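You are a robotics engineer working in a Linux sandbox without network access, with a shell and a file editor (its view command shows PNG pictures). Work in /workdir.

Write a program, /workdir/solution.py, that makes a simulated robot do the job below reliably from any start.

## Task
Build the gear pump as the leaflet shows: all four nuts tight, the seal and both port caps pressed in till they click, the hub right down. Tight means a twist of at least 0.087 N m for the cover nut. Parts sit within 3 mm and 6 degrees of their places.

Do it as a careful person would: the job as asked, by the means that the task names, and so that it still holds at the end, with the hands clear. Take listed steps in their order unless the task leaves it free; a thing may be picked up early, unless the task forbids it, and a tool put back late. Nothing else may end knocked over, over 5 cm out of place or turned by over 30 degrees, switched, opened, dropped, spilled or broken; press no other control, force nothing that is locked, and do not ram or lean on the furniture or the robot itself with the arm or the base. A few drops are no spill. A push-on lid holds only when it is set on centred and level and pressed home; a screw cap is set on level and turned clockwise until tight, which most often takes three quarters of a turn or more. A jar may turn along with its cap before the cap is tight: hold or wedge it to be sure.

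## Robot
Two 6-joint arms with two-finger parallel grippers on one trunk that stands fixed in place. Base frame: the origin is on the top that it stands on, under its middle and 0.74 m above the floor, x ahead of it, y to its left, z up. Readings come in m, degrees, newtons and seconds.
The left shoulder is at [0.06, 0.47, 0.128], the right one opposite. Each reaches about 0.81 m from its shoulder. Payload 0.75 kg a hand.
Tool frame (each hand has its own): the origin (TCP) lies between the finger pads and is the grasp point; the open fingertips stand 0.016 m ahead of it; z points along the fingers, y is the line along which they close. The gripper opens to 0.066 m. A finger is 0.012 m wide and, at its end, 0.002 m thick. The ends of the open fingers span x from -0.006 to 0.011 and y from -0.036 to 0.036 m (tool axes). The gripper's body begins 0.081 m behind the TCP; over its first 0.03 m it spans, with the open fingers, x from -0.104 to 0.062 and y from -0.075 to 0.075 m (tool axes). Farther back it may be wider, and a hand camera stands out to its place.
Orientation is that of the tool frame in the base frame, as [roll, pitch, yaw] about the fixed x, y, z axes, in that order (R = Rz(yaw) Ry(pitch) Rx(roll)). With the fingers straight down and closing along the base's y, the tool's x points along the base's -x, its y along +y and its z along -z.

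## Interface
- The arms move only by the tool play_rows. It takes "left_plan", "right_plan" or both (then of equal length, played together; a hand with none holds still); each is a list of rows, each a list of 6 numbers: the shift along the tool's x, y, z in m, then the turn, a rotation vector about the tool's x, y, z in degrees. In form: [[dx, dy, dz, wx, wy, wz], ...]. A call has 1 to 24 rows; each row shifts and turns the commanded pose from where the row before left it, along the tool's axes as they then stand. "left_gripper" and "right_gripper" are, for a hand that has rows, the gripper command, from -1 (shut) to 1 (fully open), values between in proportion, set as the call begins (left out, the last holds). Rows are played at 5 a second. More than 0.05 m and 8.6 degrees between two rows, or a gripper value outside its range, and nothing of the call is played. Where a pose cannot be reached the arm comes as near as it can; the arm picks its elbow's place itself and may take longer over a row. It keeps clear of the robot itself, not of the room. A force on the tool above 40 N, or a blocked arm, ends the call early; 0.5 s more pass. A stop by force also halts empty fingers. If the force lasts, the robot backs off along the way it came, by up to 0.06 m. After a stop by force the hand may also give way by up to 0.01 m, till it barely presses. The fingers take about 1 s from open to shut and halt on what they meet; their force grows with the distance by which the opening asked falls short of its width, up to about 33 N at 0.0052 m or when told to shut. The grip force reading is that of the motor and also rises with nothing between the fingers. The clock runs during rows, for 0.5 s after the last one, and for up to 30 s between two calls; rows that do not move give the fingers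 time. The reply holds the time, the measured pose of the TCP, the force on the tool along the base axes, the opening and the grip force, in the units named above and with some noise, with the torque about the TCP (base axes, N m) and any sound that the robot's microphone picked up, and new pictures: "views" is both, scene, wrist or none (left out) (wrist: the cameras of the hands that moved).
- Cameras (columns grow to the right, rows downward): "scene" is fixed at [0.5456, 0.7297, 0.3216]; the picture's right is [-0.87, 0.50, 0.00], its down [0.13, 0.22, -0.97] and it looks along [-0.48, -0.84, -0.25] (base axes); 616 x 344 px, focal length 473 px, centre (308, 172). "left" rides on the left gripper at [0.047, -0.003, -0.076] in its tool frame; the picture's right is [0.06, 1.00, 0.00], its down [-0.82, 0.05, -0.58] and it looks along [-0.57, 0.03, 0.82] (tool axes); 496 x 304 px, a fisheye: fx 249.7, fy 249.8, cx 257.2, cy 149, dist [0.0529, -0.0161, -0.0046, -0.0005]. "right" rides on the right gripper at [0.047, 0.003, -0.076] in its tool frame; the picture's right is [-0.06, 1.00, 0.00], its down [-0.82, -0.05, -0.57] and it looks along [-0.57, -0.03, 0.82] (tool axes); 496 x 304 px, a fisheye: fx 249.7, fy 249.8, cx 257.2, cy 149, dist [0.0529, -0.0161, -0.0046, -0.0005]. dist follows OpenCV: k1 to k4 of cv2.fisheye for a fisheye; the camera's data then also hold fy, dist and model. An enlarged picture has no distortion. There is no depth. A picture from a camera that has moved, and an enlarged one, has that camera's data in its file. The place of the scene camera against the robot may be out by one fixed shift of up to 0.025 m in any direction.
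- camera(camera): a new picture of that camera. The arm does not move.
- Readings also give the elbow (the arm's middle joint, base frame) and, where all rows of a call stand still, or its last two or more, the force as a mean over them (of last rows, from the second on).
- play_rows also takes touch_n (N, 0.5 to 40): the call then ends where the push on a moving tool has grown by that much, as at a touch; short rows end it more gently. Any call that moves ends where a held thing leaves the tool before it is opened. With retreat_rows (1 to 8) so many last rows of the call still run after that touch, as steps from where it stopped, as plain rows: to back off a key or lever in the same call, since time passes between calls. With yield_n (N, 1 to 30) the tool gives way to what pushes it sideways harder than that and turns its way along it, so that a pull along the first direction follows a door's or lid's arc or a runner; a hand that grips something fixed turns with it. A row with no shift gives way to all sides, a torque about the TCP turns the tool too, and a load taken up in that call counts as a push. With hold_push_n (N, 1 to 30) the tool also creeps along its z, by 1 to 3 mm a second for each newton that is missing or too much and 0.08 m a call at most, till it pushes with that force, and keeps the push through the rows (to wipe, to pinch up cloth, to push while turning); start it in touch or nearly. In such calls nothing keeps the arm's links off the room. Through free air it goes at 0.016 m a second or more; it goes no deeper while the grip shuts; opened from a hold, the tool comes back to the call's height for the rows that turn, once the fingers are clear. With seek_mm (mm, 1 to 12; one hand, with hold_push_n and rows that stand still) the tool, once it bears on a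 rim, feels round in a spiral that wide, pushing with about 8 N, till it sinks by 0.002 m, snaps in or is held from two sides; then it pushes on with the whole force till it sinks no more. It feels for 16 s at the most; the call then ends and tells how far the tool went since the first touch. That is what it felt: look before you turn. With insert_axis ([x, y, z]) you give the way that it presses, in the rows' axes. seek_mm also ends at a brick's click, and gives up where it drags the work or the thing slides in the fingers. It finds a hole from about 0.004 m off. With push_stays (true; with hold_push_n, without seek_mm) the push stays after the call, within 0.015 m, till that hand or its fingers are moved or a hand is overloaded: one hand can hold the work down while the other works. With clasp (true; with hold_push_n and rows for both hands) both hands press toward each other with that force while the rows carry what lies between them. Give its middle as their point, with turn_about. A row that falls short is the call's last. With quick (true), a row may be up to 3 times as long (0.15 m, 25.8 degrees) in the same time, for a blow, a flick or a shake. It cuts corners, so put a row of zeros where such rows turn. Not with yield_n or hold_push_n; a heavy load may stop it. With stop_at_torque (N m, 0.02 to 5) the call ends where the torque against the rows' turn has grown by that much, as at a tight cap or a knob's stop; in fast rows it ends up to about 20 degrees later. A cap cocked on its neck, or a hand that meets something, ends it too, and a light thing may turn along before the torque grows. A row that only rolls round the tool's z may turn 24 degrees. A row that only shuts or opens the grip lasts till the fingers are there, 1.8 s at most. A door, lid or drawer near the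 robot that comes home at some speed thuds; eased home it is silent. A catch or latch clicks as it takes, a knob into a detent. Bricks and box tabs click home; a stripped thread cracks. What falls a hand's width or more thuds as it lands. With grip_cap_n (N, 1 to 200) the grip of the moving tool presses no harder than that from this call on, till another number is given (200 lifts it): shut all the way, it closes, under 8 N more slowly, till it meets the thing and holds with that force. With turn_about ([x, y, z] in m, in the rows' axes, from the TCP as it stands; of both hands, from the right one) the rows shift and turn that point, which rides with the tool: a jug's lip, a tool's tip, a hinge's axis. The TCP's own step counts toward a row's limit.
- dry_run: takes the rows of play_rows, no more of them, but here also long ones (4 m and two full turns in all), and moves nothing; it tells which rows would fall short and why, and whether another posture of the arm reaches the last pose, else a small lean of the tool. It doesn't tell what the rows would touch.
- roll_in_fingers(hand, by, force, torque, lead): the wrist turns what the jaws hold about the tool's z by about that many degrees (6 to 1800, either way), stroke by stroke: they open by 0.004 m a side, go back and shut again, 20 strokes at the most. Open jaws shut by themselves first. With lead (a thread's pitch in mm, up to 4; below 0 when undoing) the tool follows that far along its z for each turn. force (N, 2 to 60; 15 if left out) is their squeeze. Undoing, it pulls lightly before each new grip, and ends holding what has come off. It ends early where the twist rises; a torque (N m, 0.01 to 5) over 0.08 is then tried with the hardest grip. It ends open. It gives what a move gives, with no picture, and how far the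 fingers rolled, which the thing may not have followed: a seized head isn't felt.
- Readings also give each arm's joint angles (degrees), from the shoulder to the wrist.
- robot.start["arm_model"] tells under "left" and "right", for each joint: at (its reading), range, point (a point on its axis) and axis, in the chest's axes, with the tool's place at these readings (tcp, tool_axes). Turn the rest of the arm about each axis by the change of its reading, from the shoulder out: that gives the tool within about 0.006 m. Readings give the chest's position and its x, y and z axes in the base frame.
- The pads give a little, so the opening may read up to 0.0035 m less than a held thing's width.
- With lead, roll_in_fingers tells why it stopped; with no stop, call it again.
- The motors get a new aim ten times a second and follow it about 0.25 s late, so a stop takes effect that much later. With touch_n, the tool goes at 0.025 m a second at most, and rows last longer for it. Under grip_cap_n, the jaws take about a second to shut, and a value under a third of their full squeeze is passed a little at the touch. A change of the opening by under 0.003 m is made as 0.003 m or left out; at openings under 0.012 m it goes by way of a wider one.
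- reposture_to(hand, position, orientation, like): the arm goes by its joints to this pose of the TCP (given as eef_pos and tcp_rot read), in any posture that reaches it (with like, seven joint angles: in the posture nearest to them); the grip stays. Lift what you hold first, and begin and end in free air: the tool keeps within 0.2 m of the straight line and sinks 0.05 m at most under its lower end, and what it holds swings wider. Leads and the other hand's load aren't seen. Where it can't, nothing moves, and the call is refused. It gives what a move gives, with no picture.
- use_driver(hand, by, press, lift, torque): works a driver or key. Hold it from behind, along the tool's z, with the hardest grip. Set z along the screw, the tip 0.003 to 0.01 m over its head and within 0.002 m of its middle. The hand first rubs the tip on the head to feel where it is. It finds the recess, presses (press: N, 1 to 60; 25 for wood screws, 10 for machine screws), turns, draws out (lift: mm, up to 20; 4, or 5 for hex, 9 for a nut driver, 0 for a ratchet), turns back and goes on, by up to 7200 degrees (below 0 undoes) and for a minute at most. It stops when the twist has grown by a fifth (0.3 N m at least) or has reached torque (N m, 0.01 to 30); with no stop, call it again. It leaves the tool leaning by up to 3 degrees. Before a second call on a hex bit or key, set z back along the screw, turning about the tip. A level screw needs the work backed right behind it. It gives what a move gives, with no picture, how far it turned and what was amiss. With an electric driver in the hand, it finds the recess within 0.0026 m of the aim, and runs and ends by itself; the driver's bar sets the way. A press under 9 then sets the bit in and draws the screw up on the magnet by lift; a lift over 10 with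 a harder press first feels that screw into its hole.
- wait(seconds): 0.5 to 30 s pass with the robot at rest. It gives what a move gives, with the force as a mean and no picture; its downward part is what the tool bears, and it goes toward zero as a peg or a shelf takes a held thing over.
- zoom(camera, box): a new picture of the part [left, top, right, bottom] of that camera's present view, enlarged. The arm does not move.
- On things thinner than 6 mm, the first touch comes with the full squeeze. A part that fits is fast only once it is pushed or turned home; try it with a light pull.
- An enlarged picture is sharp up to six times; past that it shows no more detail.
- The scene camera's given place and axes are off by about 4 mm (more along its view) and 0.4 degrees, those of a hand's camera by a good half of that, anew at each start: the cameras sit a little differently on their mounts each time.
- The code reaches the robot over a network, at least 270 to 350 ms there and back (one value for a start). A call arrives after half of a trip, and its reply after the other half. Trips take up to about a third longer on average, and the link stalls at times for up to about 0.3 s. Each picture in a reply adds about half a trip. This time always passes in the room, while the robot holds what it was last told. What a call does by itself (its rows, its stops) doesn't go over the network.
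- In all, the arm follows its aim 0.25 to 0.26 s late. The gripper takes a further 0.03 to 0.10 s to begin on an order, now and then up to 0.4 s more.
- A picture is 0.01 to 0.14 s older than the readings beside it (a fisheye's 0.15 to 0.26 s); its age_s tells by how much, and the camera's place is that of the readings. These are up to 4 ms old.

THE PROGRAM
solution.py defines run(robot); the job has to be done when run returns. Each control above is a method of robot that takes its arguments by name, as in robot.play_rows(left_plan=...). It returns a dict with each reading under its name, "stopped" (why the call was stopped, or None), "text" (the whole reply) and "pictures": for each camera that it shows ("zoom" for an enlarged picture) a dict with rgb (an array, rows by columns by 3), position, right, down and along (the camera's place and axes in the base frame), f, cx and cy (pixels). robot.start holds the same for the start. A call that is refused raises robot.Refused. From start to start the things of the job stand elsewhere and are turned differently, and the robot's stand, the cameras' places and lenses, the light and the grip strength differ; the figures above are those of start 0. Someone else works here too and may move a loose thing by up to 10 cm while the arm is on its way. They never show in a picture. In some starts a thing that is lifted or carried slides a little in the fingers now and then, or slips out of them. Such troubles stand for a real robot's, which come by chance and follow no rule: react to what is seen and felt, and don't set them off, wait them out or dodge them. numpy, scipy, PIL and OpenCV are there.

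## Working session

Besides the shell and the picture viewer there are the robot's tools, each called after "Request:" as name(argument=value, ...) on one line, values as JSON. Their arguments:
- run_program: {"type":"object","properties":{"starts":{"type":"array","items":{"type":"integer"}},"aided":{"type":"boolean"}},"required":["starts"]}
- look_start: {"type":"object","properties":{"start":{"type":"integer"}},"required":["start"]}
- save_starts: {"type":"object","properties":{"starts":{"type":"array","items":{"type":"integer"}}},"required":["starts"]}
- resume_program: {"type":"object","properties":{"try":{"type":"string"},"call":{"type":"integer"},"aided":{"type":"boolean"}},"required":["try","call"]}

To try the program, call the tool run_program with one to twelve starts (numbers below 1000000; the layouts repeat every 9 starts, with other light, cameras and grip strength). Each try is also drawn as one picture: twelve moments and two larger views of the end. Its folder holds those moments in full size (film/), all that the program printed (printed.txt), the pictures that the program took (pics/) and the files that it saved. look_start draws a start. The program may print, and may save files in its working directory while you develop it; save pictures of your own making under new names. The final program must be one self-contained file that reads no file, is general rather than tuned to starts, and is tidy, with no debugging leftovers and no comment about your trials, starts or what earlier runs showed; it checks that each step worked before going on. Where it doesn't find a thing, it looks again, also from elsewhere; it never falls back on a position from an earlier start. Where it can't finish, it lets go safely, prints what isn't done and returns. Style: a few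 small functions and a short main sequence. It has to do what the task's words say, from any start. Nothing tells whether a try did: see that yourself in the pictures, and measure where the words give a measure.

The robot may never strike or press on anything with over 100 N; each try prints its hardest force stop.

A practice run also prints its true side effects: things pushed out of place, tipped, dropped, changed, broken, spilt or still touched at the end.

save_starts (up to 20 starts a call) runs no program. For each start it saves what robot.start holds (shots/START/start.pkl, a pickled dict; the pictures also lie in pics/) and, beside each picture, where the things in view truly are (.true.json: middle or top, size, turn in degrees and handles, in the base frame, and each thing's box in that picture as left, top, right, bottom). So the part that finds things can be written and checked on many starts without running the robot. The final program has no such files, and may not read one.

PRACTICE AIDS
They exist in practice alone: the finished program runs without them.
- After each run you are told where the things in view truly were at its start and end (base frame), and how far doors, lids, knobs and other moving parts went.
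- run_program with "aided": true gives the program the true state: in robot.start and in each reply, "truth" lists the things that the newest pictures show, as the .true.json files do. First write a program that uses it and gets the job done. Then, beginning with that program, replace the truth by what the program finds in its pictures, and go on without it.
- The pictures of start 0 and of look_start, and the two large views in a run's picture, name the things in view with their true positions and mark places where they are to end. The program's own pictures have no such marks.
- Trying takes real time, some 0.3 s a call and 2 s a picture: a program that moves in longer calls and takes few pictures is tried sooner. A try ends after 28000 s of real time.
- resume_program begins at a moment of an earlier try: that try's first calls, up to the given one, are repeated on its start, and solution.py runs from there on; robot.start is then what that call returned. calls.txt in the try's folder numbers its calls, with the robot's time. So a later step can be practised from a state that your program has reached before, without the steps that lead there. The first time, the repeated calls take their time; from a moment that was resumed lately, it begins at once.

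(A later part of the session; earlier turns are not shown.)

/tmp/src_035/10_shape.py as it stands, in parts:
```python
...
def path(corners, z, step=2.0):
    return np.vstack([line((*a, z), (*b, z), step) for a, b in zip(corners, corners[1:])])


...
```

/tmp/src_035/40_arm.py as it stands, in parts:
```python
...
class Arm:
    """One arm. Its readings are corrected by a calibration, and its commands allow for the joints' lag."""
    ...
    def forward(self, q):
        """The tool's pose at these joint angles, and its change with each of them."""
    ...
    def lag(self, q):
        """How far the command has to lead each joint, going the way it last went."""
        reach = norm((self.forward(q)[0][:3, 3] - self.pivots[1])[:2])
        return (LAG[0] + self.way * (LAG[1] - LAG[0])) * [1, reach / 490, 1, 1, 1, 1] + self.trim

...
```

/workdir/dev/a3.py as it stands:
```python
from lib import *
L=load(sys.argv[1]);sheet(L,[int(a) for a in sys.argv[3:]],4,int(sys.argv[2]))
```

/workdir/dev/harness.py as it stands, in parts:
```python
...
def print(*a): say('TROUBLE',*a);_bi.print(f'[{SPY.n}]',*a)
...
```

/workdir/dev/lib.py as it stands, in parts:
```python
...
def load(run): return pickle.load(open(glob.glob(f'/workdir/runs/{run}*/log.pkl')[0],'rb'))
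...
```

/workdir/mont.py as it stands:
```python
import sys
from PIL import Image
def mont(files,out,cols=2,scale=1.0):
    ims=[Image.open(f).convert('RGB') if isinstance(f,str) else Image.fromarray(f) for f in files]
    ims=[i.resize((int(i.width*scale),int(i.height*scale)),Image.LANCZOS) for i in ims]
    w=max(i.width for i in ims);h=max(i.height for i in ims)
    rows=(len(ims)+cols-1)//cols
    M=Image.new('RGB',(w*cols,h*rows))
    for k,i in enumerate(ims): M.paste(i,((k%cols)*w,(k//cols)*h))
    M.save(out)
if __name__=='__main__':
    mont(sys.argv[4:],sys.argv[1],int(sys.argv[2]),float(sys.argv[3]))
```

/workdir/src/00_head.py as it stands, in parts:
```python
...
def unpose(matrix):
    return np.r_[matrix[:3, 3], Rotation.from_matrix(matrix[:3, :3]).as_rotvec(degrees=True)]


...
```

```bash
cd /workdir; sed -n 1,12p runs/039_start624/calls.txt | cut -c1-200; grep -E "^(35[0-6]) " runs/039_start624/calls.txt | cut -c1-400; grep -E "^(67[6-9]|68[0-7]) " runs/039_start625/calls.txt | cut -c1-400; cat dev/lib.py; cd dev; python3 a3.py 039_start624 300 346 349 ; cp /tmp/a.png /tmp/a624.png; python3 a3.py 039_start625 300 675 678 697
```

```text
1 0.9 s reposture_to
2 5.8 s play_rows
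3 6.2 s zoom
4 9.7 s play_rows
5 10.1 s zoom
6 13.2 s play_rows
7 13.5 s zoom
8 19.5 s play_rows
9 22.6 s play_rows
10 23.0 s zoom
11 29.2 s play_rows
12 30.5 s play_rows
350 809.8 s dry_run
351 811.3 s play_rows
352 814.8 s play_rows
353 818.2 s play_rows
354 821.7 s play_rows
355 825.1 s play_rows
356 826.2 s reposture_to
676 1566.7 s dry_run
677 1570.7 s play_rows
678 1571.0 s zoom
679 1571.9 s dry_run
680 1573.4 s play_rows
681 1576.8 s play_rows
682 1580.2 s play_rows
683 1583.8 s play_rows
684 1587.3 s play_rows
685 1590.8 s play_rows
686 1594.4 s play_rows
687 1595.5 s reposture_to
"""loads the source pieces for offline work"""
import glob,pickle,sys,os,time
sys.path.insert(0,'/workdir')
from mont import mont
from scipy.optimize import least_squares
for _f in sorted(glob.glob('/workdir/src/[0-9]*.py')): exec(compile(open(_f).read(),_f,'exec'))
np.set_printoptions(precision=2,suppress=True,linewidth=200)
def load(run): return pickle.load(open(glob.glob(f'/workdir/runs/{run}*/log.pkl')[0],'rb'))
def camT(p): return frame([p['right'],p['down'],p['along']],p['position'])
def draw(v,shape,T,sc=1,col=(255,0,255),im=None):
    if im is None: im=cv2.resize(v.rgb,None,fx=sc,fy=sc,interpolation=cv2.INTER_CUBIC)
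    for u in (v.project(T,v.visible(shape,T)[:,:3])+.5)*sc-.5:
        x,y=int(round(u[0])),int(round(u[1]));im[y:y+1+(sc>1),x:x+1+(sc>1)]=col
    return im
def crop(v,im,T,r,sc,size=480,z=0):
    c=(v.project(T,np.array([0,0,z]))+.5)*sc;h=r*v.scale(T)*sc
    M=np.array([[size/2/h,0,size/2-c[0]*size/2/h],[0,size/2/h,size/2-c[1]*size/2/h]]);return cv2.warpAffine(im,M,(size,size),flags=cv2.INTER_CUBIC)
def overlay(v,items,T,r,size=480,z=0,text=''):
    """crop round T with the edge samples drawn afterwards"""
    im=crop(v,v.rgb,T,r,1,size,z);c=v.project(T,np.array([0,0,z]));k=size/2/(r*v.scale(T))
    for (shape,P),col in zip(items,[(255,0,255),(255,255,0),(0,255,255),(255,80,0)]*9):
        for u in (v.project(P,v.visible(shape,P)[:,:3])-c-.5)*k+size/2: cv2.circle(im,(int(round(u[0])),int(round(u[1]))),1,col,-1)
    cv2.putText(im,text,(4,16),0,.5,(255,255,0),1);return im
def bundle(views,Ts,model,par,free,spread,widths=(4,3,2,1.5,1.2,1,1,1,1),prior=1.0):
    par=dict(par);p0=dict(par);Ts=list(Ts);T0=list(Ts);n=len(Ts)
    for w in widths:
        S=model(par);obs=[]
        for v,T in zip(views,Ts):
            eye=apply(inv(T),v.camera[:3,3]);H=S.hulls;S.hulls=[];allr=S.samples(eye);S.hulls=H;vis=v.visible(S,T)
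            idx=np.array([np.abs(allr-r).sum(1).argmin() for r in vis]);px,nn=v.normals(T,vis);o,wt=v.offsets(px,nn,w);obs.append((idx,px+o[:,None]*nn,nn,np.sqrt(wt)/w,eye,len(allr),allr))
        dR=[]
        for k in free:
            d=[]
            for sg in(1e-3,-1e-3):
                S2=model(dict(par,**{k:par[k]+sg}));S2.hulls=[];d=[S2.samples(o[4]) for o in obs]
                if all(len(a)==o[5] for a,o in zip(d,obs)): d=[(a-o[6])[:,:3]/sg for a,o in zip(d,obs)];break
            dR.append(d)
        def f(x):
            r=[]
            for i,(v,T,o) in enumerate(zip(views,Ts,obs)):
                P=o[6][:,:3]+sum(x[6*n+j]*dR[j][i] for j in range(len(free)));TT=T@pose(*x[6*i:6*i+6])
                r+=[((v.project(TT,P[o[0]])-o[1])*o[2]).sum(1)*o[3],unpose(inv(T0[i])@TT)/spread]
            return np.r_[np.concatenate(r),[(par[k]+x[6*n+j]-p0[k])/prior for j,k in enumerate(free)]]
        s=least_squares(f,np.zeros(6*n+len(free)),max_nfev=4)
        for j,k in enumerate(free): par[k]+=s.x[6*n+j]
        Ts=[T@pose(*s.x[6*i:6*i+6]) for i,T in enumerate(Ts)]
    print({k:round(float(par[k]),2) for k in free},'support',[round(v.support(model(par),T),2) for v,T in zip(views,Ts)]);return Ts,par
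class views:
    def __init__(s,L): s.R={e['n']:e for e in L['log']};s.E={e['n']:e for e in L['ev'] if e['ev']=='look'};s.C={}
    def __iter__(s): return iter(s.E)
    def __getitem__(s,n):
        if n not in s.C:
            if len(s.C)>60: s.C.pop(next(iter(s.C)))
            e=s.E[n];v=View(s.R[n]['r']['pictures']['zoom'],e['q'],fingers(e['opening'])[1],[(globals()[k],p) for k,p in e['screens']]);v.camera,v.tool,v.at,v.opening,v.n=e['camera'],e['tool'],e['at'],e['opening'],n;s.C[n]=v
        return s.C[n]
def fits(L,n): return [e for e in L['ev'] if e['ev']=='fit' and e['n']==n]
def sheet(L,ns,cols=4,size=300,out='/tmp/a.png',dots=True):
    V=views(L);ims=[]
    for n in ns:
        v=V[n];im=cv2.resize(v.rgb,(size,size),interpolation=cv2.INTER_AREA);k=size/v.rgb.shape[0]
        last={}
        for e in fits(L,n): last[e['shape']]=e
        for e,col in zip(last.values() if dots else (),[(255,0,255),(0,255,255),(255,255,0)]*3):
            for u in (v.project(e['place'],v.visible(globals()[e['shape']],e['place'])[:,:3])+.5)*k: im[int(u[1]),int(u[0])]=col
        cv2.putText(im,str(n),(3,14),0,.5,(255,255,0),1);ims.append(im)
    mont(ims,out,cols)
def recal(L,side,V,good=0.7,verbose=True,start=None,skip=()):
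    class Rb: start=L['start']
    arm=Arm(Rb,side);mine=[e['n'] for e in L['ev'] if e['ev']=='look' and e['side']==side];arm.opening=V[mine[0]].opening
    find_fingers(arm,[V[n] for n in mine[:3]]);done=set();cal=arm.calibrate;k=0;arm.ns=[]
    for e in L['ev'][::1]:
        if e['ev']!='fit' or e['n'] not in mine or (e['n'],e['shape']) in done or e['n'] in skip or not e['shape'].endswith(('FIXTURE','TRAY')): continue
        v=V[e['n']];S=globals()[e['shape']];v.camera,v.tool=e['camera'],e['tool']
        if v.support(S,e['place'])<good or len(v.visible(S,e['place']))<100: continue
        done.add((e['n'],e['shape']));P,I=v.fit(S,e['place'],LOOSE);k+=1;arm.calibrate=cal if k<3 else (lambda:0);arm.note(v,S,P,I);arm.ns.append(e['n'])
    cal();cal()
    if verbose: print(side,arm.offset,round(arm.lift,1),unpose(inv(arm.given_mount)@arm.mount),{n:unpose(p)[[0,1,2,5]] for n in globals() for s,p in arm.places.items() if globals()[n] is s and n.isupper()})
    arm.shift={}
    for n in mine:
        old=next(e for e in L['ev'] if e['ev']=='look' and e['n']==n)['camera'];arm.update(V[n]);D=arm.shift[n]=V[n].camera@inv(old);V[n].screens=[(s,D@p) for s,p in V[n].screens]
    return arm
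def shared(V,ns,T,model,par,free,spread=(.25,.25,.25,.15,.15,.4),widths=(6,4,3,2,1.5,1.2,1.2),prior=1.0):
    """one common place (x,y,yaw free via ox,oy,oa) for several views"""
    def m(p):
        S=model(p);P=pose(p['ox'],p['oy'],0,wz=p['oa']);S2=Shape([np.c_[apply(P,S.edges[:,:3]),S.edges[:,3:]@P[:3,:3].T]],[(*apply(P,(x,y,0))[:2],r,a,b) for x,y,r,a,b in S.rods]);S2.hulls=[np.c_[h[:,:3]@P[:3,:3].T,h[:,3]-h[:,:3]@P[:3,:3].T@P[:3,3]] for h in S.hulls];return S2
    Ts,p=bundle([V[n] for n in ns],[T]*len(ns),m,dict(par,ox=0,oy=0,oa=0),free+['ox','oy','oa'],np.array(spread),widths,prior)
    return [t@pose(p['ox'],p['oy'],0,wz=p['oa']) for t in Ts],p
```

View /workdir/runs/039_start625/film.png

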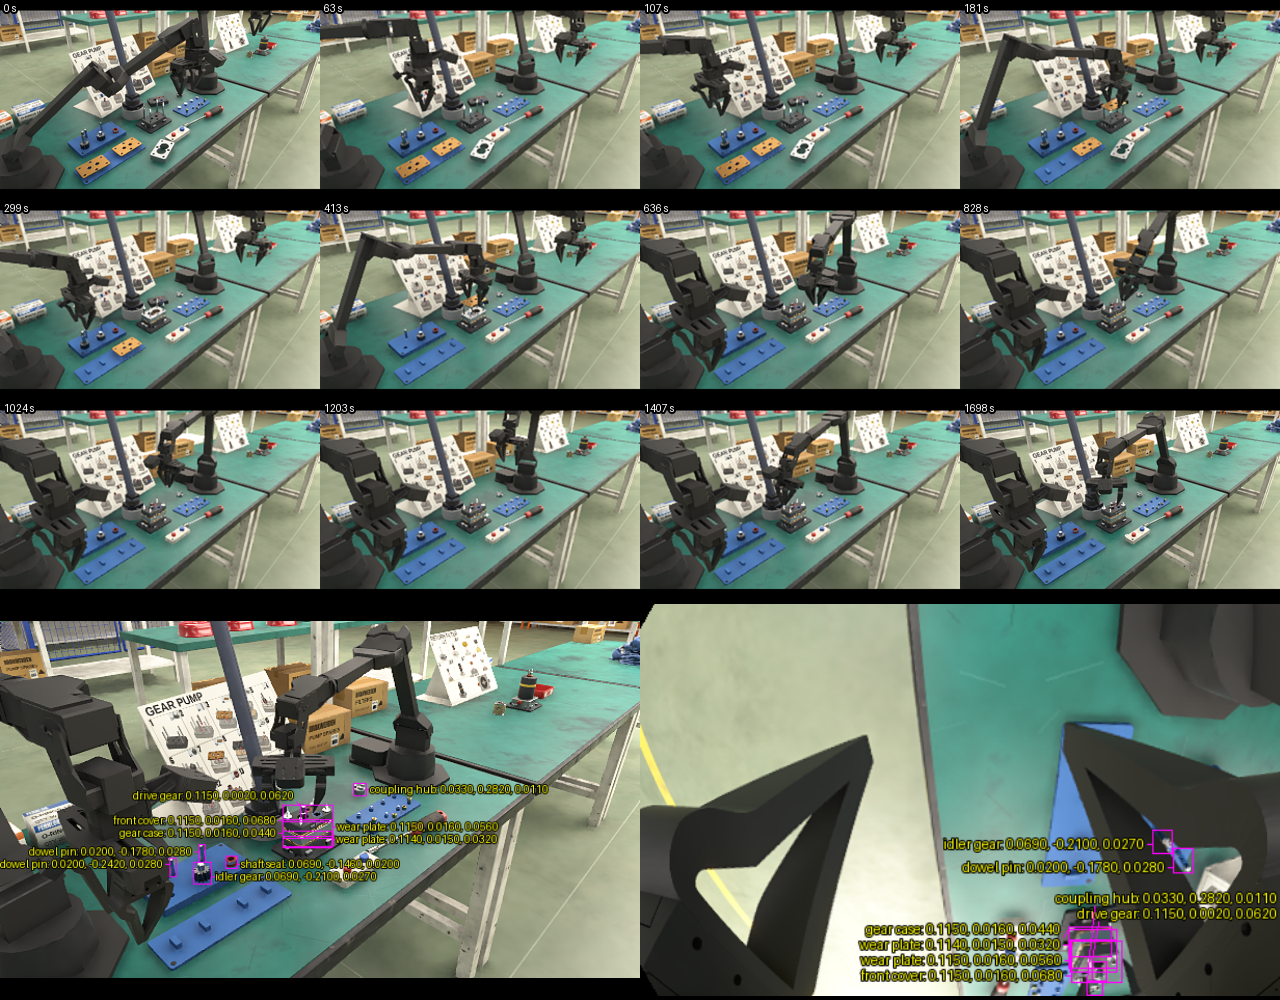

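```bash
cd /workdir; grep -E "^ *[0-9]+ t[0-9.]+ l (mv|ARR)|TROUBLE|DROP|#" runs/039_start625/trace.txt | awk '$1>=600 || /TROUBLE|DROP/' | cut -c1-170 | sed -n 1,75p; cat dev/harness.py | head -80
```

```text
TROUBLE the left arm had to stop: the washer slipped out; trying again
TROUBLE the left arm had to stop: the washer slipped out; trying again
TROUBLE the washer does not go in; trying again
DROP at [ -5.  87. 111.]
TROUBLE dropped; trying again
  600 t1401.0 l mv [105.2 -23.4  86.7] err [-0.6  0.8  6.2] [-0.3 -0.   0.2] F [-0.1, 2.9, 14.1] w 15.2 
  601 t1403.3 l mv [105.2 -23.4 101.2] err [-1.1  1.2 -1.3] [0.  0.  0.2] F [0.5, -1.1, -2.4] w 15.2 
  603 t1407.1 l ARR [103.2 -22.4  97.2] err [-0.4 -0.4  0.6] [-0.3  0.1  0.3] F [0.7, -1.0, 2.3] w 15.2 
  604 t1410.4 l mv [103.2 -22.4  86.7] err [ 0.4 -0.5  6.6] [-0.7 -0.2  0.3] F [1.7, 3.2, 13.0] w 15.2 
  605 t1412.7 l mv [103.2 -22.4 101.2] err [-0.3  1.6 -2.1] [ 0.  -0.   0.4] F [1.0, -0.1, -3.2] w 15.2 
  607 t1416.5 l ARR [105.3 -24.3  97.3] err [ 0.1 -0.5  0.7] [-0.2  0.1  0.2] F [0.2, -0.9, 2.2] w 15.2 
  608 t1419.8 l mv [105.3 -24.3  86.8] err [-0.9 -3.5  7.3] [-1.1  0.1  0.3] F [0.1, 0.3, 10.7] w 15.2 
  609 t1422.1 l mv [105.3 -24.3 101.3] err [-1.1  0.4 -2.6] [-0.1  0.1  0.4] F [0.4, 1.0, -3.5] w 15.2 
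  615 t1439.9 l ARR [105.2 -22.4  97.2] err [ 0.2 -0.5  0. ] [-0.  -0.1  0.3] F [-0.3, -1.0, 1.9] w 15.2 
  616 t1443.2 l mv [105.2 -22.4  86.7] err [-0.8  0.4 -0.4] [ 0.3 -0.1  0.2] F [0.4, 0.2, 2.4] w 15.2 
  617 t1445.0 l mv [105.2 -22.4  83.2] err [-0.9  0.2  0.3] [ 0.2 -0.1  0.2] F [0.3, 0.0, 1.3] w 15.2 
  619 t1448.8 l mv [105.2 -22.4 115.8] err [-1.8  0.8 -1.8] [0.3 0.1 0.2] F [0.0, 0.8, -3.1] w 25.2 
  620 t1451.5 l mv [104.1  -8.4 115. ] err [ 1.   2.9 -3.1] [0.7 0.4 0.3] F [0.4, 5.3, -0.3] w 65.9 
  623 t1457.8 l mv [126.  263.8  44.3] err [-2.  -1.1 -1.8] [-0.1  0.3 -0. ] F [1.4, -0.5, 2.4] w 65.9 
  626 t1460.5 l mv [125.7 264.5  36.5] err [-2.7 -1.7 -0.5] [-0.3  0.2  0.1] F [1.5, 0.1, 2.9] w 28.9 
  630 t1472.0 l ARR [125.7 264.5  22.5] err [-0.8 -0.   0.8] [ 0.1 -0.1 -0.3] F [0.6, -0.8, 1.5] w 28.9 
  632 t1474.7 l mv [125.4 264.5  14.5] err [-1.  -0.5  0. ] [ 0.1 -0.  -0.4] F [1.3, 0.4, 3.2] w 28.9 
  634 t1479.1 l mv [125.4 264.5  39.5] err [-1.8  2.6 -1.4] [ 0.  -0.1  0.2] F [0.6, 0.7, -4.0] w 15.5 
  636 t1484.4 l mv [103.   52.1 104.1] err [7.5 1.5 2.2] [-0.  -0.2  0.4] F [0.9, -0.4, 2.6] w 15.5 
  643 t1505.5 l ARR [103.1  52.2  94.6] err [ 0.7 -0.5  0.5] [-0.  -0.  -0.3] F [1.2, -0.9, 3.3] w 15.5 
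  644 t1508.8 l mv [103.1  52.2  84.1] err [-0.9 -0.3 -0.9] [ 0.   0.  -0.3] F [1.1, -0.7, 1.5] w 15.5 
  645 t1510.6 l mv [103.1  52.2  80.6] err [-0.8  0.1 -0. ] [-0.1  0.  -0.3] F [0.5, -2.0, 2.6] w 15.5 
  647 t1514.7 l mv [103.1  52.2 116.5] err [-1.4  1.9 -2.2] [ 0.5  0.1 -0.3] F [-0.9, -0.3, -3.7] w 24.4 
  648 t1517.0 l mv [103.   65.6 115. ] err [-0.2  0.3 -1.7] [ 0.3  0.1 -0.3] F [0.0, -2.7, 2.4] w 65.9 
  651 t1523.0 l mv [125.2 309.8  44.3] err [-2.8  0.7 -0.6] [-0.3  0.2 -0.1] F [1.7, -0.8, 3.9] w 65.9 
  654 t1525.7 l mv [124.8 310.5  36.5] err [-2.4  0.2 -0.8] [-0.1  0.1 -0.1] F [1.7, -0.4, 2.6] w 28.9 
  658 t1536.2 l ARR [124.8 310.5  22.5] err [-1.5  0.3  0.7] [ 0.2  0.  -0.2] F [1.5, -0.3, 2.3] w 28.9 
  660 t1538.9 l mv [124.8 310.7  14.4] err [-0.5 -1.3 -0.1] [ 0.2 -0.  -0.4] F [0.0, -1.1, 3.8] w 28.9 
  662 t1543.4 l mv [124.8 310.7  39.4] err [-1.6  2.1 -2.1] [ 0.4 -0.  -0.1] F [1.3, 0.5, -4.1] w 15.2 
DROP at [ 25.  33. 121.]
TROUBLE dropped; trying again
  669 t1554.0 l mv [146.5  46.9 158. ] err [13.   5.4  4. ] [ 0.5 -0.7 -0.4] F [-0.4, 0.2, -4.0] w 37.4 
  670 t1556.6 l mv [140.1  -7.8 115. ] err [15.7  6.7  5. ] [ 1.1 -0.8 -0.3] F [-1.0, 5.0, -0.7] w 65.9 
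  672 t1560.7 l mv [133.  -10.8 115. ] err [17.2  4.1  6.5] [ 0.5 -0.8 -0.2] F [0.1, -2.0, 1.5] w 65.9 
  674 t1565.0 l mv [146.5 102.3 220. ] err [12.4  6.6  6.1] [ 0.6 -0.9 -0.3] F [1.2, -5.2, 1.9] w 65.9 
  677 t1570.7 l mv [220.   -7.4  35.1] err [16.1  5.9  5.8] [ 0.5 -0.8 -1. ] F [0.6, -2.1, 2.9] w 65.9 
  680 t1573.4 l mv [222.   -7.7  27. ] err [15.5  5.9  7.1] [ 0.5 -0.6 -0.7] F [-0.3, -1.7, 1.8] w 28.9 
TROUBLE the left arm had to stop: stopped in row 13 (left hand): the force on the tool passed its limit at 42 N (the readings are from after the stop); the commanded pose
  688 t1599.8 l mv [241.2  -3.  115.3] err [-11.3   0.6 -27.6] [ 2.1  2.1 -0.9] F [-0.1, 0.6, -3.1] w 28.9 
  689 t1603.1 l mv [140.1  -7.8 115. ] err [ 13.5   1.8 -16. ] [1.1 0.1 1.5] F [8.8, -10.1, 5.4] w 65.1 
  691 t1607.8 l mv [133.  -10.8 115. ] err [-12.1   2.1 -23.6] [ 2.4  1.5 -0.9] F [1.5, -9.3, 0.7] w 65.9 
  693 t1612.3 l mv [146.5 102.3 220. ] err [ -8.8  -5.7 -20.9] [ 1.9  1.6 -1.4] F [1.4, -6.5, 2.6] w 65.9 
  696 t1618.1 l mv [219.5  -7.2  35.1] err [-13.7   1.5 -17.8] [ 1.4  1.7 -1.3] F [-0.4, -2.9, 12.8] w 65.5 
  699 t1621.0 l mv [221.6 -11.   19.7] err [ 2.1  4.8 -3.5] [0.1 0.6 0.3] F [-2.0, 14.2, 21.0] w 28.5 
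TROUBLE the left arm had to stop: stopped in row 11 (left hand): the force on the tool passed its limit at 43 N (the readings are from after the stop); the commanded pose
  702 t1629.9 l mv [223.9  -6.3 115.2] err [-11.    0.3 -28. ] [ 2.2  2.  -0.7] F [0.7, 0.2, -3.2] w 28.5 
  703 t1633.1 l mv [140.1  -7.8 115. ] err [ 12.3   0.6 -18.5] [1.  0.5 1.6] F [9.0, -11.2, 4.5] w 65.1 
  705 t1637.8 l mv [133.  -10.8 115. ] err [-11.3   2.1 -23.2] [ 2.2  1.6 -0.8] F [1.0, -8.0, 0.7] w 65.9 
  707 t1642.4 l mv [146.5 102.3 220. ] err [ -8.3  -5.6 -21.9] [ 2.   1.8 -1. ] F [1.1, -7.4, 1.6] w 65.9 
  710 t1648.0 l mv [219.5  -7.3  35.1] err [-13.9   2.1 -17.7] [ 1.6  1.8 -0.9] F [0.5, -2.3, 12.6] w 65.5 
  713 t1650.9 l mv [221.5 -11.   19.6] err [ 2.5  5.4 -3.4] [0.5 0.3 0.4] F [-0.6, 13.5, 21.3] w 28.5 
TROUBLE the left arm had to stop: stopped in row 11 (left hand): the force on the tool passed its limit at 42 N (the readings are from after the stop); the commanded pose
  716 t1659.7 l mv [224.1  -5.5 115.2] err [ -9.9   1.3 -28.4] [ 2.3  1.9 -0.6] F [-0.1, 0.9, -2.6] w 28.5 
  717 t1662.7 l mv [140.1  -7.8 115. ] err [ 13.    2.6 -17.4] [1.3 0.4 1.3] F [8.9, -7.9, 5.2] w 65.1 
  719 t1667.5 l mv [133.  -10.8 115. ] err [-11.1   2.1 -22.3] [ 2.1  1.4 -0.8] F [1.5, -8.7, 1.2] w 65.9 
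  721 t1672.0 l mv [146.5 102.3 220. ] err [ -8.   -4.1 -21.2] [ 2.   1.8 -1.1] F [2.2, -6.6, 2.1] w 65.9 
  724 t1677.8 l mv [219.6  -7.5  35.1] err [-14.1   0.4 -17.6] [ 1.3  1.9 -1. ] F [-0.2, -2.1, 13.4] w 65.5 
  727 t1680.8 l mv [221.5 -10.8  19.6] err [ 2.4  2.9 -3.5] [0.4 0.1 0.1] F [0.2, 9.8, 22.6] w 28.9 
TROUBLE the left arm had to stop: stopped in row 12 (left hand): the force on the tool passed its limit at 42 N (the readings are from after the stop); the commanded pose
  730 t1689.8 l mv [224.1  -7.8 115.2] err [-10.7  -0.3 -29.2] [ 2.   1.9 -0.7] F [-1.0, 0.2, -3.5] w 28.5 
  731 t1692.9 l mv [140.1  -7.8 115. ] err [-13.1   0.8 -23.3] [ 2.   1.8 -1.1] F [2.5, -9.3, -0.6] w 65.9 
  733 t1697.4 l mv [133.  -10.8 115. ] err [-13.3   0.2 -21.9] [ 1.9  1.5 -1. ] F [0.4, -7.9, 1.3] w 65.9 
TROUBLE FAILED the washer could not be fitted
# ---------------------------------------------------------------- dev harness
import pickle as _pk, time as _tm, traceback as _tb, base64 as _b64, zlib as _zl
np.set_printoptions(precision=2,suppress=True,linewidth=200)
LOG=[];EV=[];TXT=[]
def say(*a): TXT.append(' '.join(str(np.round(x,2)) if isinstance(x,(float,np.ndarray,np.floating)) else str(x) for x in a))
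def sname(s): return next((k for k,v in globals().items() if v is s and k.isupper()),'fingers' if s is not None else 'None')
class Spy:
    def __init__(s,r): s._r=r;s.start=r.start;s.Refused=r.Refused;s.n=0;s.clock=r.start.get('clock',0)
    def __getattr__(s,k):
        def f(**kw):
            s.n+=1
            try: r=getattr(s._r,k)(**kw)
            except s.Refused as e: say('REFUSED',k,e);LOG.append(dict(call=k,kw=kw,n=s.n,refused=str(e)));raise
            LOG.append(dict(call=k,kw=kw,n=s.n,r=r));s.clock=r.get('clock',s.clock)
            if k not in('zoom','camera','dry_run'):
                ex=[l for l in r['text'].split('\n') if not l.startswith(('clock','left_','right_','chest','left joints','right joints'))]
                if ex: say('   #',s.n,k,' | '.join(ex)[:400])
            return r
        return f
def _wrap(cls,name,after):
    f=getattr(cls,name)
    def g(self,*a,**k):
        r=f(self,*a,**k);after(self,r,*a,**k);return r
    setattr(cls,name,g)
def _rep(arm,tag,T,k):
    e=arm.miss(T);R=arm.reply;h=arm.side
    say(f'  {arm.robot.n} t{arm.robot.clock} {h[0]} {tag}',np.round(apply(T,(0,0,16)),1),'err',np.round(e,1),np.round(unpose(arm.tool@inv(T))[3:],1),'F',R[h+'_force'],'w',round(arm.opening,1),{a:b for a,b in k.items() if a in('push',)} or '')
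    EV.append(dict(ev='move',tag=tag,n=arm.robot.n,side=h,goal=arm.goal,q=arm.q,aim=arm.aim,way=arm.way,k=k,T=T,tool=arm.tool))
def _moved(arm,r,*tools,**k): _rep(arm,'mv',tools[-1],k)
def _arrived(arm,r,tool,*a,**k): _rep(arm,'ARR',tool,k)
def _gripped(arm,r,o,*a,**k): say(f'  {arm.robot.n} grip {o:.1f} -> w {arm.opening:.1f} f',arm.reply[arm.side+'_grasp_force'],np.round(apply(arm.tool,(0,0,16)),1))
_wrap(Arm,'arrive',_arrived);_wrap(Arm,'grip',_gripped)
def _looked(arm,v,*a,**k):
    v.n=arm.robot.n;say(f'  {v.n} look f{v.focal:.0f}');EV.append(dict(ev='look',n=v.n,side=arm.side,camera=v.camera,tool=v.tool,q=v.q,opening=arm.opening,at=a[0],screens=[(sname(s),p) for s,p in v.screens]))
DEPTH=[0]
def _rec(v,shape,guess,place,tag):
    EV.append(dict(ev='fit',n=v.n,shape=sname(shape),guess=guess,place=place,camera=v.camera,tool=v.tool,opening=getattr(v,'opening',66),screens=[(sname(s),p) for s,p in v.screens]))
    u=unpose(level(place));say(f'    {tag}@{v.n}',sname(shape),np.round(u[[0,1,2,5]],1),'d',np.round(unpose(inv(guess)@place),1),'sup',v.support(shape,place))
def _fitted(v,r,shape,place,*a,**k):
    if sname(shape)!='fingers' and not DEPTH[0]: _rec(v,shape,place,r[0],'fit')
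_s0=View.search
def _s1(v,shape,guesses,*a,**k):
    DEPTH[0]+=1
    try: r=_s0(v,shape,guesses,*a,**k)
    finally: DEPTH[0]-=1
    _rec(v,shape,guesses[len(guesses)//2],r[1],'search');return r
View.search=_s1
def _noted(arm,r,*a): say('    cal',arm.offset,unpose(inv(arm.given_mount)@arm.mount),float(arm.lift))
_wrap(Arm,'move',_moved);_wrap(Arm,'look',_looked);_wrap(View,'fit',_fitted);_wrap(Arm,'note',_noted)
_l0=Arm.look
def _l1(arm,*a,**k):
    v=_l0(arm,*a,**k);v.opening=arm.opening;return v
Arm.look=_l1
import builtins as _bi
def print(*a): say('TROUBLE',*a);_bi.print(f'[{SPY.n}]',*a)
def _rolled(arm,r,by): say(f'  {arm.robot.n} roll {by:.0f} turned {arm.turned} T',arm.reply[arm.side+'_wrist_torque'][2],'w',round(arm.opening,1),np.round(apply(arm.tool,(0,0,16)),1))
_wrap(Arm,'roll',_rolled)
def _reached(arm,r,tools,room): say(f'  {arm.robot.n} reach',r,room,np.round(apply(tools[-1],(0,0,16))),'q',np.round(arm.joints_for(tools[-1])))
_wrap(Arm,'reaches',_reached)
def _after(name,fn):
    f=globals()[name]
    def g(*a,**k):
        t=_tm.process_time();r=f(*a,**k);fn(r,_tm.process_time()-t,*a,**k);return r
    globals()[name]=g
_after('inspect',lambda r,t,job,arm,step,seat,least: say('CHECK',step.part.name,'least',least,None if r is None else np.round(unpose(inv(seat)@r),1)))
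_after('choose_grip',lambda r,t,arm,part,place,seat,opening,rods: say('  GRIP',part.name,r,'clear',None if r is None else float(clearance(grasp(part,place,r),opening,rods)),'cpu',t))
_after('spot',lambda r,t,job,arm,view,part,centre,radius: say('  SPOT',sname(part.shape),np.round(centre),[np.round(p[:3,3]).tolist() for p in r],'cpu',t))
_after('look_in_hand',lambda r,t,arm,grasped: say('  HAND',np.round(unpose(arm.held@inv(grasped))[3:],1),np.round((arm.held-grasped)[:3,3],1)))
_after('pick',lambda r,t,job,arm,part,guess,seat: say('  PICK',part.name,r))
_after('lower',lambda r,t,arm,seat,mouth,stop: say('  LOWER',r,float(arm.height_over(seat))))
import io as _io
STATE=None;SNAPS={}
class _P(_pk.Pickler):
    def persistent_id(s,o):
        if o is SPY: return 'SPY'
        if type(o).__name__=='Step': return ('STEP',STEPS.index(o))
        if type(o).__name__=='Part': return ('PART',[x.part for x in STEPS].index(o)) if sname(o)=='fingers' else sname(o)
        if type(o).__name__ in('Shape','Steel'):
            n=sname(o);return n if n!='fingers' else None
        if isinstance(o,type) and o.__name__ in('Arm','View','Shape','Part','Job'): return o.__name__
```

View /tmp/a624.png

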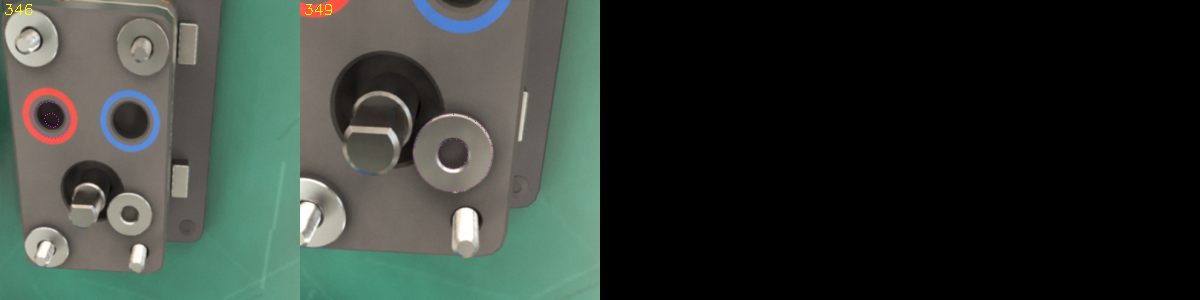

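```bash
cd /workdir/dev; cat > t90.py <<'E'
from lib import *
def trims(run,verbose):
    L=load(run)
    class Rb: start=L['start']
    A={s:Arm(Rb,s) for s in('left','right')};out={'left':[],'right':[]}
    for e in L['ev']:
        if e['ev']=='move' and not e['k'].get('push'):
            a=A[e['side']];a.way=e['way'];a.trim=np.zeros(6)
            t=e['aim']-e['goal']-a.lag(e['goal']);out[e['side']].append((e['n'],t))
    for s,o in out.items():
        if not o: continue
        T=np.array([t for n,t in o]);print(run,s,'max',abs(T).max(0),'end',T[-1])
        if verbose and s=='left':
            last=0
            for n,t in o:
                if abs(t-last).max()>.15: print('  ',n,t);last=t
trims('039_start625',1)
for r in sorted(glob.glob('/workdir/runs/034_start*')): trims(os.path.basename(r),0)
E
python3 t90.py
```

```text
039_start625 left max [1.54 2.01 1.49 1.04 1.33 1.88] end [ 0.86  2.01  1.49  1.02 -1.07 -0.29]
   191 [ 0.07 -0.21  0.53 -0.01 -0.24 -0.18]
   206 [-0.   -0.44  0.14  0.02  0.05 -0.29]
   225 [-0.04 -0.27  0.3  -0.19  0.28 -0.4 ]
   248 [ 0.06  0.04  0.07 -0.12  0.01  0.04]
   260 [ 0.05  0.02  0.32 -0.1  -0.2  -0.04]
   274 [ 0.08  0.19 -0.33 -0.15 -0.12 -0.24]
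   275 [-0.01  0.36 -0.33 -0.14  0.16 -0.19]
   283 [ 0.    0.3  -0.12 -0.24  0.02 -0.29]
   297 [-0.03  0.07  0.09 -0.21 -0.01 -0.21]
   315 [-0.21  0.11 -0.12 -0.04  0.15 -0.26]
   333 [-0.23 -0.02  0.1   0.12 -0.08 -0.45]
   349 [-0.55 -0.02 -0.03  0.19 -0.11 -0.92]
   360 [-0.54 -0.01  0.13  0.5  -0.13 -1.12]
   369 [-0.45 -0.14  0.2   0.29 -0.12 -0.79]
   382 [-0.43 -0.03 -0.07  0.04  0.08 -0.62]
   389 [-0.59  0.13 -0.51  0.08  0.66 -1.01]
   397 [-0.74  0.17 -0.4   0.53  0.6  -1.49]
   403 [-0.56  0.04 -0.42  0.34  0.53 -1.02]
   419 [-0.72 -0.24 -0.12 -0.12  0.38 -0.95]
   444 [-0.02 -0.19  0.31 -0.14 -0.06  0.01]
   472 [ 0.1  -0.36  0.32 -0.45 -0.14  0.35]
   481 [ 0.13 -0.47  0.21 -0.66  0.06  0.54]
   512 [ 0.08 -0.45  0.1  -0.51  0.07  0.33]
   536 [ 0.14 -0.48  0.33 -0.81 -0.18  0.56]
   546 [ 0.09 -0.48  0.25 -0.53 -0.22  0.3 ]
   554 [-0.01 -0.32  0.05 -0.57 -0.06  0.11]
   573 [-0.12 -0.49  0.26 -0.47 -0.29 -0.05]
   579 [-0.01 -0.55  0.14 -0.46  0.   -0.13]
   584 [-0.04 -0.38  0.07 -0.46  0.04 -0.07]
   594 [-0.07 -0.44 -0.03 -0.47  0.28 -0.33]
   599 [-0.11 -0.45 -0.07 -0.44  0.45 -0.39]
   615 [-0.27 -0.19 -0.43 -0.46  0.86 -0.8 ]
   630 [-1.24 -0.49 -0.47 -0.83  1.06 -1.57]
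   643 [-0.2  -0.22 -0.36 -0.69  0.84 -0.88]
   658 [-1.54 -0.39 -0.62 -1.04  1.33 -1.88]
   688 [ 0.86  2.01  1.49  1.02 -1.07 -0.29]
039_start625 right max [0.38 0.9  0.66 0.56 0.61 0.31] end [ 0.22 -0.78  0.47 -0.52  0.27  0.11]
034_start400 left max [0.56 1.18 1.94 0.95 1.78 0.82] end [ 0.39  1.18 -1.94 -0.93  1.63  0.24]
034_start400 right max [1.17 0.98 0.91 0.89 1.46 1.76] end [ 0.96  0.25 -0.91 -0.74  1.46  1.54]
034_start401 left max [1.53 0.83 1.41 0.46 0.83 1.51] end [ 0.06 -0.83  1.41  0.46 -0.83  0.22]
034_start401 right max [0.53 0.65 1.01 0.78 0.93 0.59] end [ 0.03 -0.06  0.05  0.74 -0.41 -0.27]
034_start402 left max [1.07 1.38 0.59 0.31 2.06 0.8 ] end [ 0.17 -0.    0.31  0.31 -1.01  0.04]
034_start402 right max [1.51 0.97 1.59 0.28 0.8  0.65] end [-1.51 -0.83  1.38  0.28 -0.26 -0.65]
034_start403 left max [0.63 1.04 0.58 0.79 1.53 0.6 ] end [ 0.63  0.25  0.22 -0.69 -1.1   0.58]
034_start403 right max [0.6  1.77 3.46 1.02 2.87 1.04] end [ 0.08 -1.77  3.46  0.82 -2.87 -0.24]
034_start404 left max [0.58 0.75 0.91 0.23 1.11 0.23] end [ 0.32 -0.39  0.47 -0.   -0.4  -0.05]
034_start404 right max [2.17 2.14 2.69 0.38 2.11 2.86] end [ 1.54 -1.34  1.66 -0.23 -2.    2.07]
034_start405 left max [1.07 1.04 0.8  0.62 1.85 0.89] end [ 0.75  0.36  0.04 -0.33 -0.96  0.28]
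034_start405 right max [1.25 1.38 2.75 1.54 1.85 1.43] end [-0.91 -1.35  2.75  1.3  -1.78 -1.2 ]
034_start406 left max [0.47 0.61 0.54 0.65 1.01 0.32] end [-0.09  0.12  0.22  0.54 -0.75 -0.18]
034_start406 right max [0.35 2.37 3.59 1.54 1.9  0.69] end [ 0.26  2.22 -2.79 -1.54  1.31  0.69]
034_start407 left max [0.56 0.68 0.82 1.2  0.46 0.77] end [-0.24  0.53 -0.65 -1.1   0.32  0.29]
034_start407 right max [1.19 2.19 4.15 1.42 2.64 1.46] end [-0.97 -2.12  3.91  1.33 -2.64 -0.97]
034_start408 left max [0.43 0.56 1.13 0.51 0.46 0.55] end [-0.36  0.43 -0.97  0.51  0.35 -0.24]
034_start408 right max [1.47 0.62 1.1  0.53 0.26 1.18] end [-1.31 -0.51  1.1   0.27 -0.16 -0.92]
034_start409 left max [0.72 0.48 0.62 1.21 0.97 1.26] end [ 0.44  0.46 -0.55 -0.96  0.73  0.49]
034_start409 right max [0.94 0.77 2.   0.69 1.81 1.45] end [ 0.85  0.77 -1.7  -0.21  1.74 -0.84]
034_start410 left max [0.53 0.51 0.57 0.51 0.91 0.39] end [ 0.11 -0.19  0.48  0.46 -0.67  0.13]
034_start410 right max [0.8  0.85 1.99 1.03 1.65 0.49] end [ 0.06 -0.72  1.77  1.03 -1.62 -0.49]
034_start411 left max [1.33 1.32 1.02 0.76 2.63 1.97] end [ 0.39 -0.01  0.51 -0.02 -1.46  0.81]
034_start411 right max [1.33 1.15 1.88 0.44 0.59 1.16] end [-1.33 -1.    1.3   0.44  0.18 -1.16]
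```

```bash
cd /workdir/dev; cat > t91.py <<'E'
from lib import *
L=load(sys.argv[1]);side=sys.argv[2]
class Rb: start=L['start']
a=Arm(Rb,side);last=None
R={e['n']:e for e in L['log']}
for e in L['ev']:
    if e['ev']=='move' and e['side']==side and not e['k'].get('push') and e['tag']=='ARR':
        a.way=e['way'];a.trim=np.zeros(6)
        t=e['aim']-e['goal']-a.lag(e['goal'])
        ideal=a.forward(e['q']+a.lag(e['q']))[0];mod=a.forward(e['aim'])[0]
        D=ideal@inv(mod)
        print(e['n'],'at',np.round(mod[:3,3]),'trim',t,'dpos',np.round((ideal-mod)[:3,3],1),'drot',np.round(unpose(D)[3:],1))
E
python3 t91.py 034_start407 right; python3 t91.py 034_start406 right; grep -c . ../runs/034_start407/calls.txt;  grep "#" ../runs/034_start407/trace.txt | cut -c1-200 | head
```

```text
30 at [ 95.   9. 129.] trim [-0. -0.  0.  0.  0. -0.] dpos [ 0.3  0.7 -1.4] drot [-0.2  0.   0.1]
33 at [123.  10. 124.] trim [-0. -0.  0.  0.  0. -0.] dpos [ 1.8  0.7 -0.1] drot [-0.2  0.2 -0.1]
35 at [110.   6. 124.] trim [-0.  0.  0. -0.  0.  0.] dpos [ 0.4  1.5 -0.5] drot [-0.1  0.   0.2]
37 at [109.   6.  86.] trim [-0.  0.  0.  0.  0. -0.] dpos [ 0.6  0.2 -1.6] drot [-0.   0.2 -0.2]
41 at [  43. -268.  167.] trim [-0.  0. -0. -0.  0. -0.] dpos [-0.4  1.3  0.1] drot [ 0.1  0.1 -0.2]
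45 at [243.   7. 153.] trim [-0.  0.  0. -0.  0. -0.] dpos [ 0.1  0.8 -0. ] drot [-0.1 -0.1 -0.1]
54 at [  17. -228.   71.] trim [ 0.   -0.03  0.19 -0.1   0.02  0.06] dpos [-0.5  1.1  1. ] drot [0.2 0.2 0. ]
66 at [129.  28.  85.] trim [ 0.1  -0.18  0.21 -0.15 -0.04  0.08] dpos [ 0.3  0.3 -0.7] drot [-0.1  0.2 -0.1]
80 at [  15. -164.   72.] trim [ 0.1  -0.18  0.21 -0.15 -0.04  0.08] dpos [-0.4  1.  -0.1] drot [ 0.3 -0.1 -0.1]
92 at [89. 29. 84.] trim [ 0.1  -0.18  0.21 -0.15 -0.04  0.08] dpos [ 1.   0.7 -0.8] drot [-0.2  0.2 -0.2]
110 at [ 172. -289.   38.] trim [-0.32  0.06  0.26 -0.05 -0.23 -0.4 ] dpos [-1.3  2.5  2.2] drot [ 0.1 -0.3 -0.2]
123 at [110.  30. 113.] trim [-0.14 -0.36  0.29  0.08 -0.29 -0.24] dpos [-1.3  0.1 -2.8] drot [-0.4  0.1 -0.4]
143 at [ 268. -200.   38.] trim [-0.4  -0.02  0.31  0.2  -0.25 -0.57] dpos [-1.6  3.   1.1] drot [ 0.1 -0.3 -0.2]
157 at [111.  27. 122.] trim [-0.41 -0.75  0.71  0.35 -0.35 -0.46] dpos [-1.5  2.5 -1.7] drot [-0.1 -0.3  0.1]
177 at [  71. -265.  103.] trim [-1.19 -0.7   0.64  0.5   0.16 -1.28] dpos [-3.6  4.5 -0. ] drot [ 0.1 -0.4 -0.4]
192 at [113.  13. 120.] trim [-0.64 -1.02  1.33  0.4  -0.47 -0.59] dpos [-3.1  5.  -2.3] drot [-0.2 -0.4 -0. ]
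208 at [  69. -201.   68.] trim [-1.05 -0.94  1.17  0.71 -0.27 -1.07] dpos [-2.6  6.6  0.9] drot [ 0.1 -0.6  0.3]
220 at [114.  37. 109.] trim [-0.77 -1.34  1.92  0.65 -0.84 -0.73] dpos [-3.3  5.4 -0.5] drot [-0.4 -0.4  0.1]
236 at [ 164. -161.   37.] trim [-1.05 -0.42  1.06  0.76 -0.29 -1.4 ] dpos [-2.2  6.3  1.7] drot [ 0.1 -0.8 -0.3]
247 at [113.  23. 121.] trim [-0.76 -1.31  1.95  0.77 -0.88 -1.01] dpos [-3.6  5.1 -0.4] drot [-0.5 -0.8  0. ]
793 at [243.  -3.  45.] trim [-0.82 -1.03  2.1   0.79 -1.18 -0.99] dpos [-2.1  6.6  2.1] drot [ 0.  -0.9  0.1]
803 at [ 99.  32. 104.] trim [-0.82 -1.44  2.58  0.82 -1.35 -0.92] dpos [-3.8  6.3  1.8] drot [-0.2 -0.8  0.1]
813 at [ 98.  34. 123.] trim [-0.81 -1.76  3.43  1.06 -1.9  -0.91] dpos [-3.2  7.4  2.6] drot [-0.3 -1.1  0.1]
826 at [242.  47.  45.] trim [-0.82 -1.52  3.25  1.19 -1.9  -1.02] dpos [-1.5  6.1  4.1] drot [-0.7 -1.  -0.3]
838 at [125.  30. 104.] trim [-0.78 -2.03  3.87  1.24 -2.28 -0.89] dpos [-2.6  7.8  2.9] drot [-0.6 -1.  -0. ]
846 at [125.  33. 123.] trim [-0.75 -2.12  4.15  1.14 -2.44 -0.82] dpos [-2.1  8.7  3.3] drot [-0.4 -1.2 -0.4]
861 at [  65. -141.   41.] trim [-0.86 -1.03  2.85  1.42 -2.34 -1.46] dpos [-1.4  9.1  6.3] drot [-0.3 -1.4 -0.1]
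874 at [113.   6. 129.] trim [-0.92 -2.19  3.98  1.18 -2.46 -1.14] dpos [-3.   8.9  2.4] drot [-0.8 -1.1 -0.3]
884 at [112.   7. 120.] trim [-0.97 -2.12  3.91  1.33 -2.64 -0.97] dpos [-2.3  7.5  2.6] drot [-0.9 -1.4  0.1]
30 at [100.  -7. 130.] trim [-0. -0.  0.  0.  0.  0.] dpos [0.2 0.3 0.7] drot [-0.   0.2  0.1]
33 at [127.  -7. 126.] trim [-0. -0.  0.  0.  0. -0.] dpos [ 0.6  0.3 -0. ] drot [-0.1  0.1 -0.1]
35 at [114. -11. 126.] trim [-0.  0.  0.  0.  0.  0.] dpos [-0.2  1.2 -0. ] drot [0.  0.3 0.1]
37 at [115. -11.  88.] trim [-0.  0.  0.  0.  0.  0.] dpos [-0.5  0.1  0.3] drot [-0.   0.2  0.3]
41 at [  44. -287.  164.] trim [-0.  0. -0.  0.  0. -0.] dpos [-0.7 -0.3  0.2] drot [0.1 0.2 0.1]
45 at [245.  -6. 156.] trim [-0.  0.  0. -0.  0.  0.] dpos [-0.5 -0.2 -1.5] drot [-0.3  0.3  0.2]
53 at [  21. -246.   72.] trim [-0.  0. -0. -0.  0. -0.] dpos [-0.2  0.4 -0.1] drot [ 0.1  0.1 -0. ]
66 at [135.  14.  86.] trim [ 0.04  0.14 -0.21 -0.13  0.07  0.05] dpos [ 0.1 -0.2  0.8] drot [0.1 0.2 0.3]
71 at [135.  12.  85.] trim [ 0.16  0.16 -0.06 -0.34 -0.06  0.32] dpos [-0.3 -0.3  1.5] drot [0.2 0.2 0.2]
86 at [  21. -182.   71.] trim [ 0.    0.26 -0.01 -0.12  0.01  0.15] dpos [-0.1  0.3  1.3] drot [ 0.3  0.2 -0.3]
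99 at [94. 13. 85.] trim [ 0.13  0.2  -0.2  -0.26  0.04  0.29] dpos [-0.2 -1.4  0.1] drot [ 0.1  0.2 -0.3]
104 at [94. 12. 85.] trim [ 0.09  0.18 -0.13 -0.21  0.11  0.27] dpos [ 0.3 -0.1  1.9] drot [0.2 0.4 0.2]
120 at [ 173. -298.   39.] trim [ 0.09  0.18 -0.13 -0.21  0.11  0.27] dpos [0.3 0.6 0.1] drot [0.7 0.1 0.2]
131 at [115.  15. 113.] trim [ 0.03  0.3  -0.61 -0.28  0.23  0.07] dpos [-0.5 -1.8 -1.3] drot [-0.1  0.3 -0.1]
151 at [ 291. -144.   42.] trim [ 0.03  0.3  -0.61 -0.28  0.23  0.07] dpos [-1.5 -1.7 -0.5] drot [ 0.6  0.2 -0.3]
161 at [115.  14. 122.] trim [ 0.03  0.3  -0.61 -0.28  0.23  0.07] dpos [-1.2 -2.3 -0.6] drot [0.2 0.4 0.1]
180 at [  71. -276.  103.] trim [-0.26  0.78 -0.59 -0.39  0.1  -0.32] dpos [-2.3 -2.6  0.9] drot [0.5 0.5 0.1]
196 at [117.   3. 120.] trim [ 0.05  0.98 -1.51 -0.59  0.78  0.24] dpos [-1.9 -3.8 -0.4] drot [0.4 0.7 0.1]
213 at [  71. -211.   69.] trim [-0.13  1.   -0.85 -0.7   0.4   0.06] dpos [-3.3 -3.1  1.9] drot [ 0.8  0.5 -0.1]
227 at [116.  30. 109.] trim [ 0.14  1.54 -2.46 -0.73  1.41  0.19] dpos [-1.4 -5.3 -1.2] drot [ 0.3  0.6 -0.3]
246 at [ 173. -166.   40.] trim [ 0.09  1.01 -1.43 -0.99  0.79  0.52] dpos [-3.7 -3.2  0.5] drot [ 1.1  0.6 -0.4]
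256 at [117.  19. 123.] trim [ 0.17  1.36 -2.15 -0.94  1.09  0.34] dpos [-2.2 -5.3  0.1] drot [ 0.3  0.9 -0.5]
783 at [249.  -6.  49.] trim [ 0.24  1.55 -2.56 -1.16  1.26  0.66] dpos [-5.1 -5.1  1.3] drot [ 0.5  0.9 -0.1]
793 at [105.  30. 106.] trim [-0.02  1.89 -2.75 -1.04  1.52  0.13] dpos [-4.3 -5.2  2.7] drot [ 0.7  0.9 -0.2]
803 at [104.  31. 126.] trim [ 0.12  1.85 -2.63 -1.09  1.2   0.41] dpos [-3.  -6.7  3.9] drot [0.7 0.9 0.1]
817 at [249.  43.  50.] trim [ 0.16  2.05 -3.59 -1.25  1.9   0.52] dpos [-4.3 -5.8  0.8] drot [0.9 1.1 0.2]
827 at [132.  31. 108.] trim [ 0.29  2.04 -3.14 -1.3   1.59  0.58] dpos [-2.3 -6.6  1.3] drot [0.6 1.2 0.1]
835 at [131.  33. 126.] trim [ 0.35  2.23 -3.36 -1.32  1.67  0.61] dpos [-2.9 -7.5  3. ] drot [ 0.7  1.1 -0.1]
851 at [  76. -144.   46.] trim [-0.3   1.81 -1.81 -1.46  0.91  0.43] dpos [-6.7 -4.7  2.7] drot [ 1.1  1.1 -0.3]
863 at [118.   7. 130.] trim [ 0.29  2.37 -3.18 -1.46  1.51  0.67] dpos [-3.  -7.5  4.2] drot [1.1 1.3 0.1]
872 at [118.   6. 121.] trim [ 0.26  2.22 -2.79 -1.54  1.31  0.69] dpos [-4.1 -6.9  3.9] drot [1.  1.5 0.2]
930
   # 805 play_rows heard: snap
   # 840 play_rows heard: snap
   # 888 play_rows heard: snap
```

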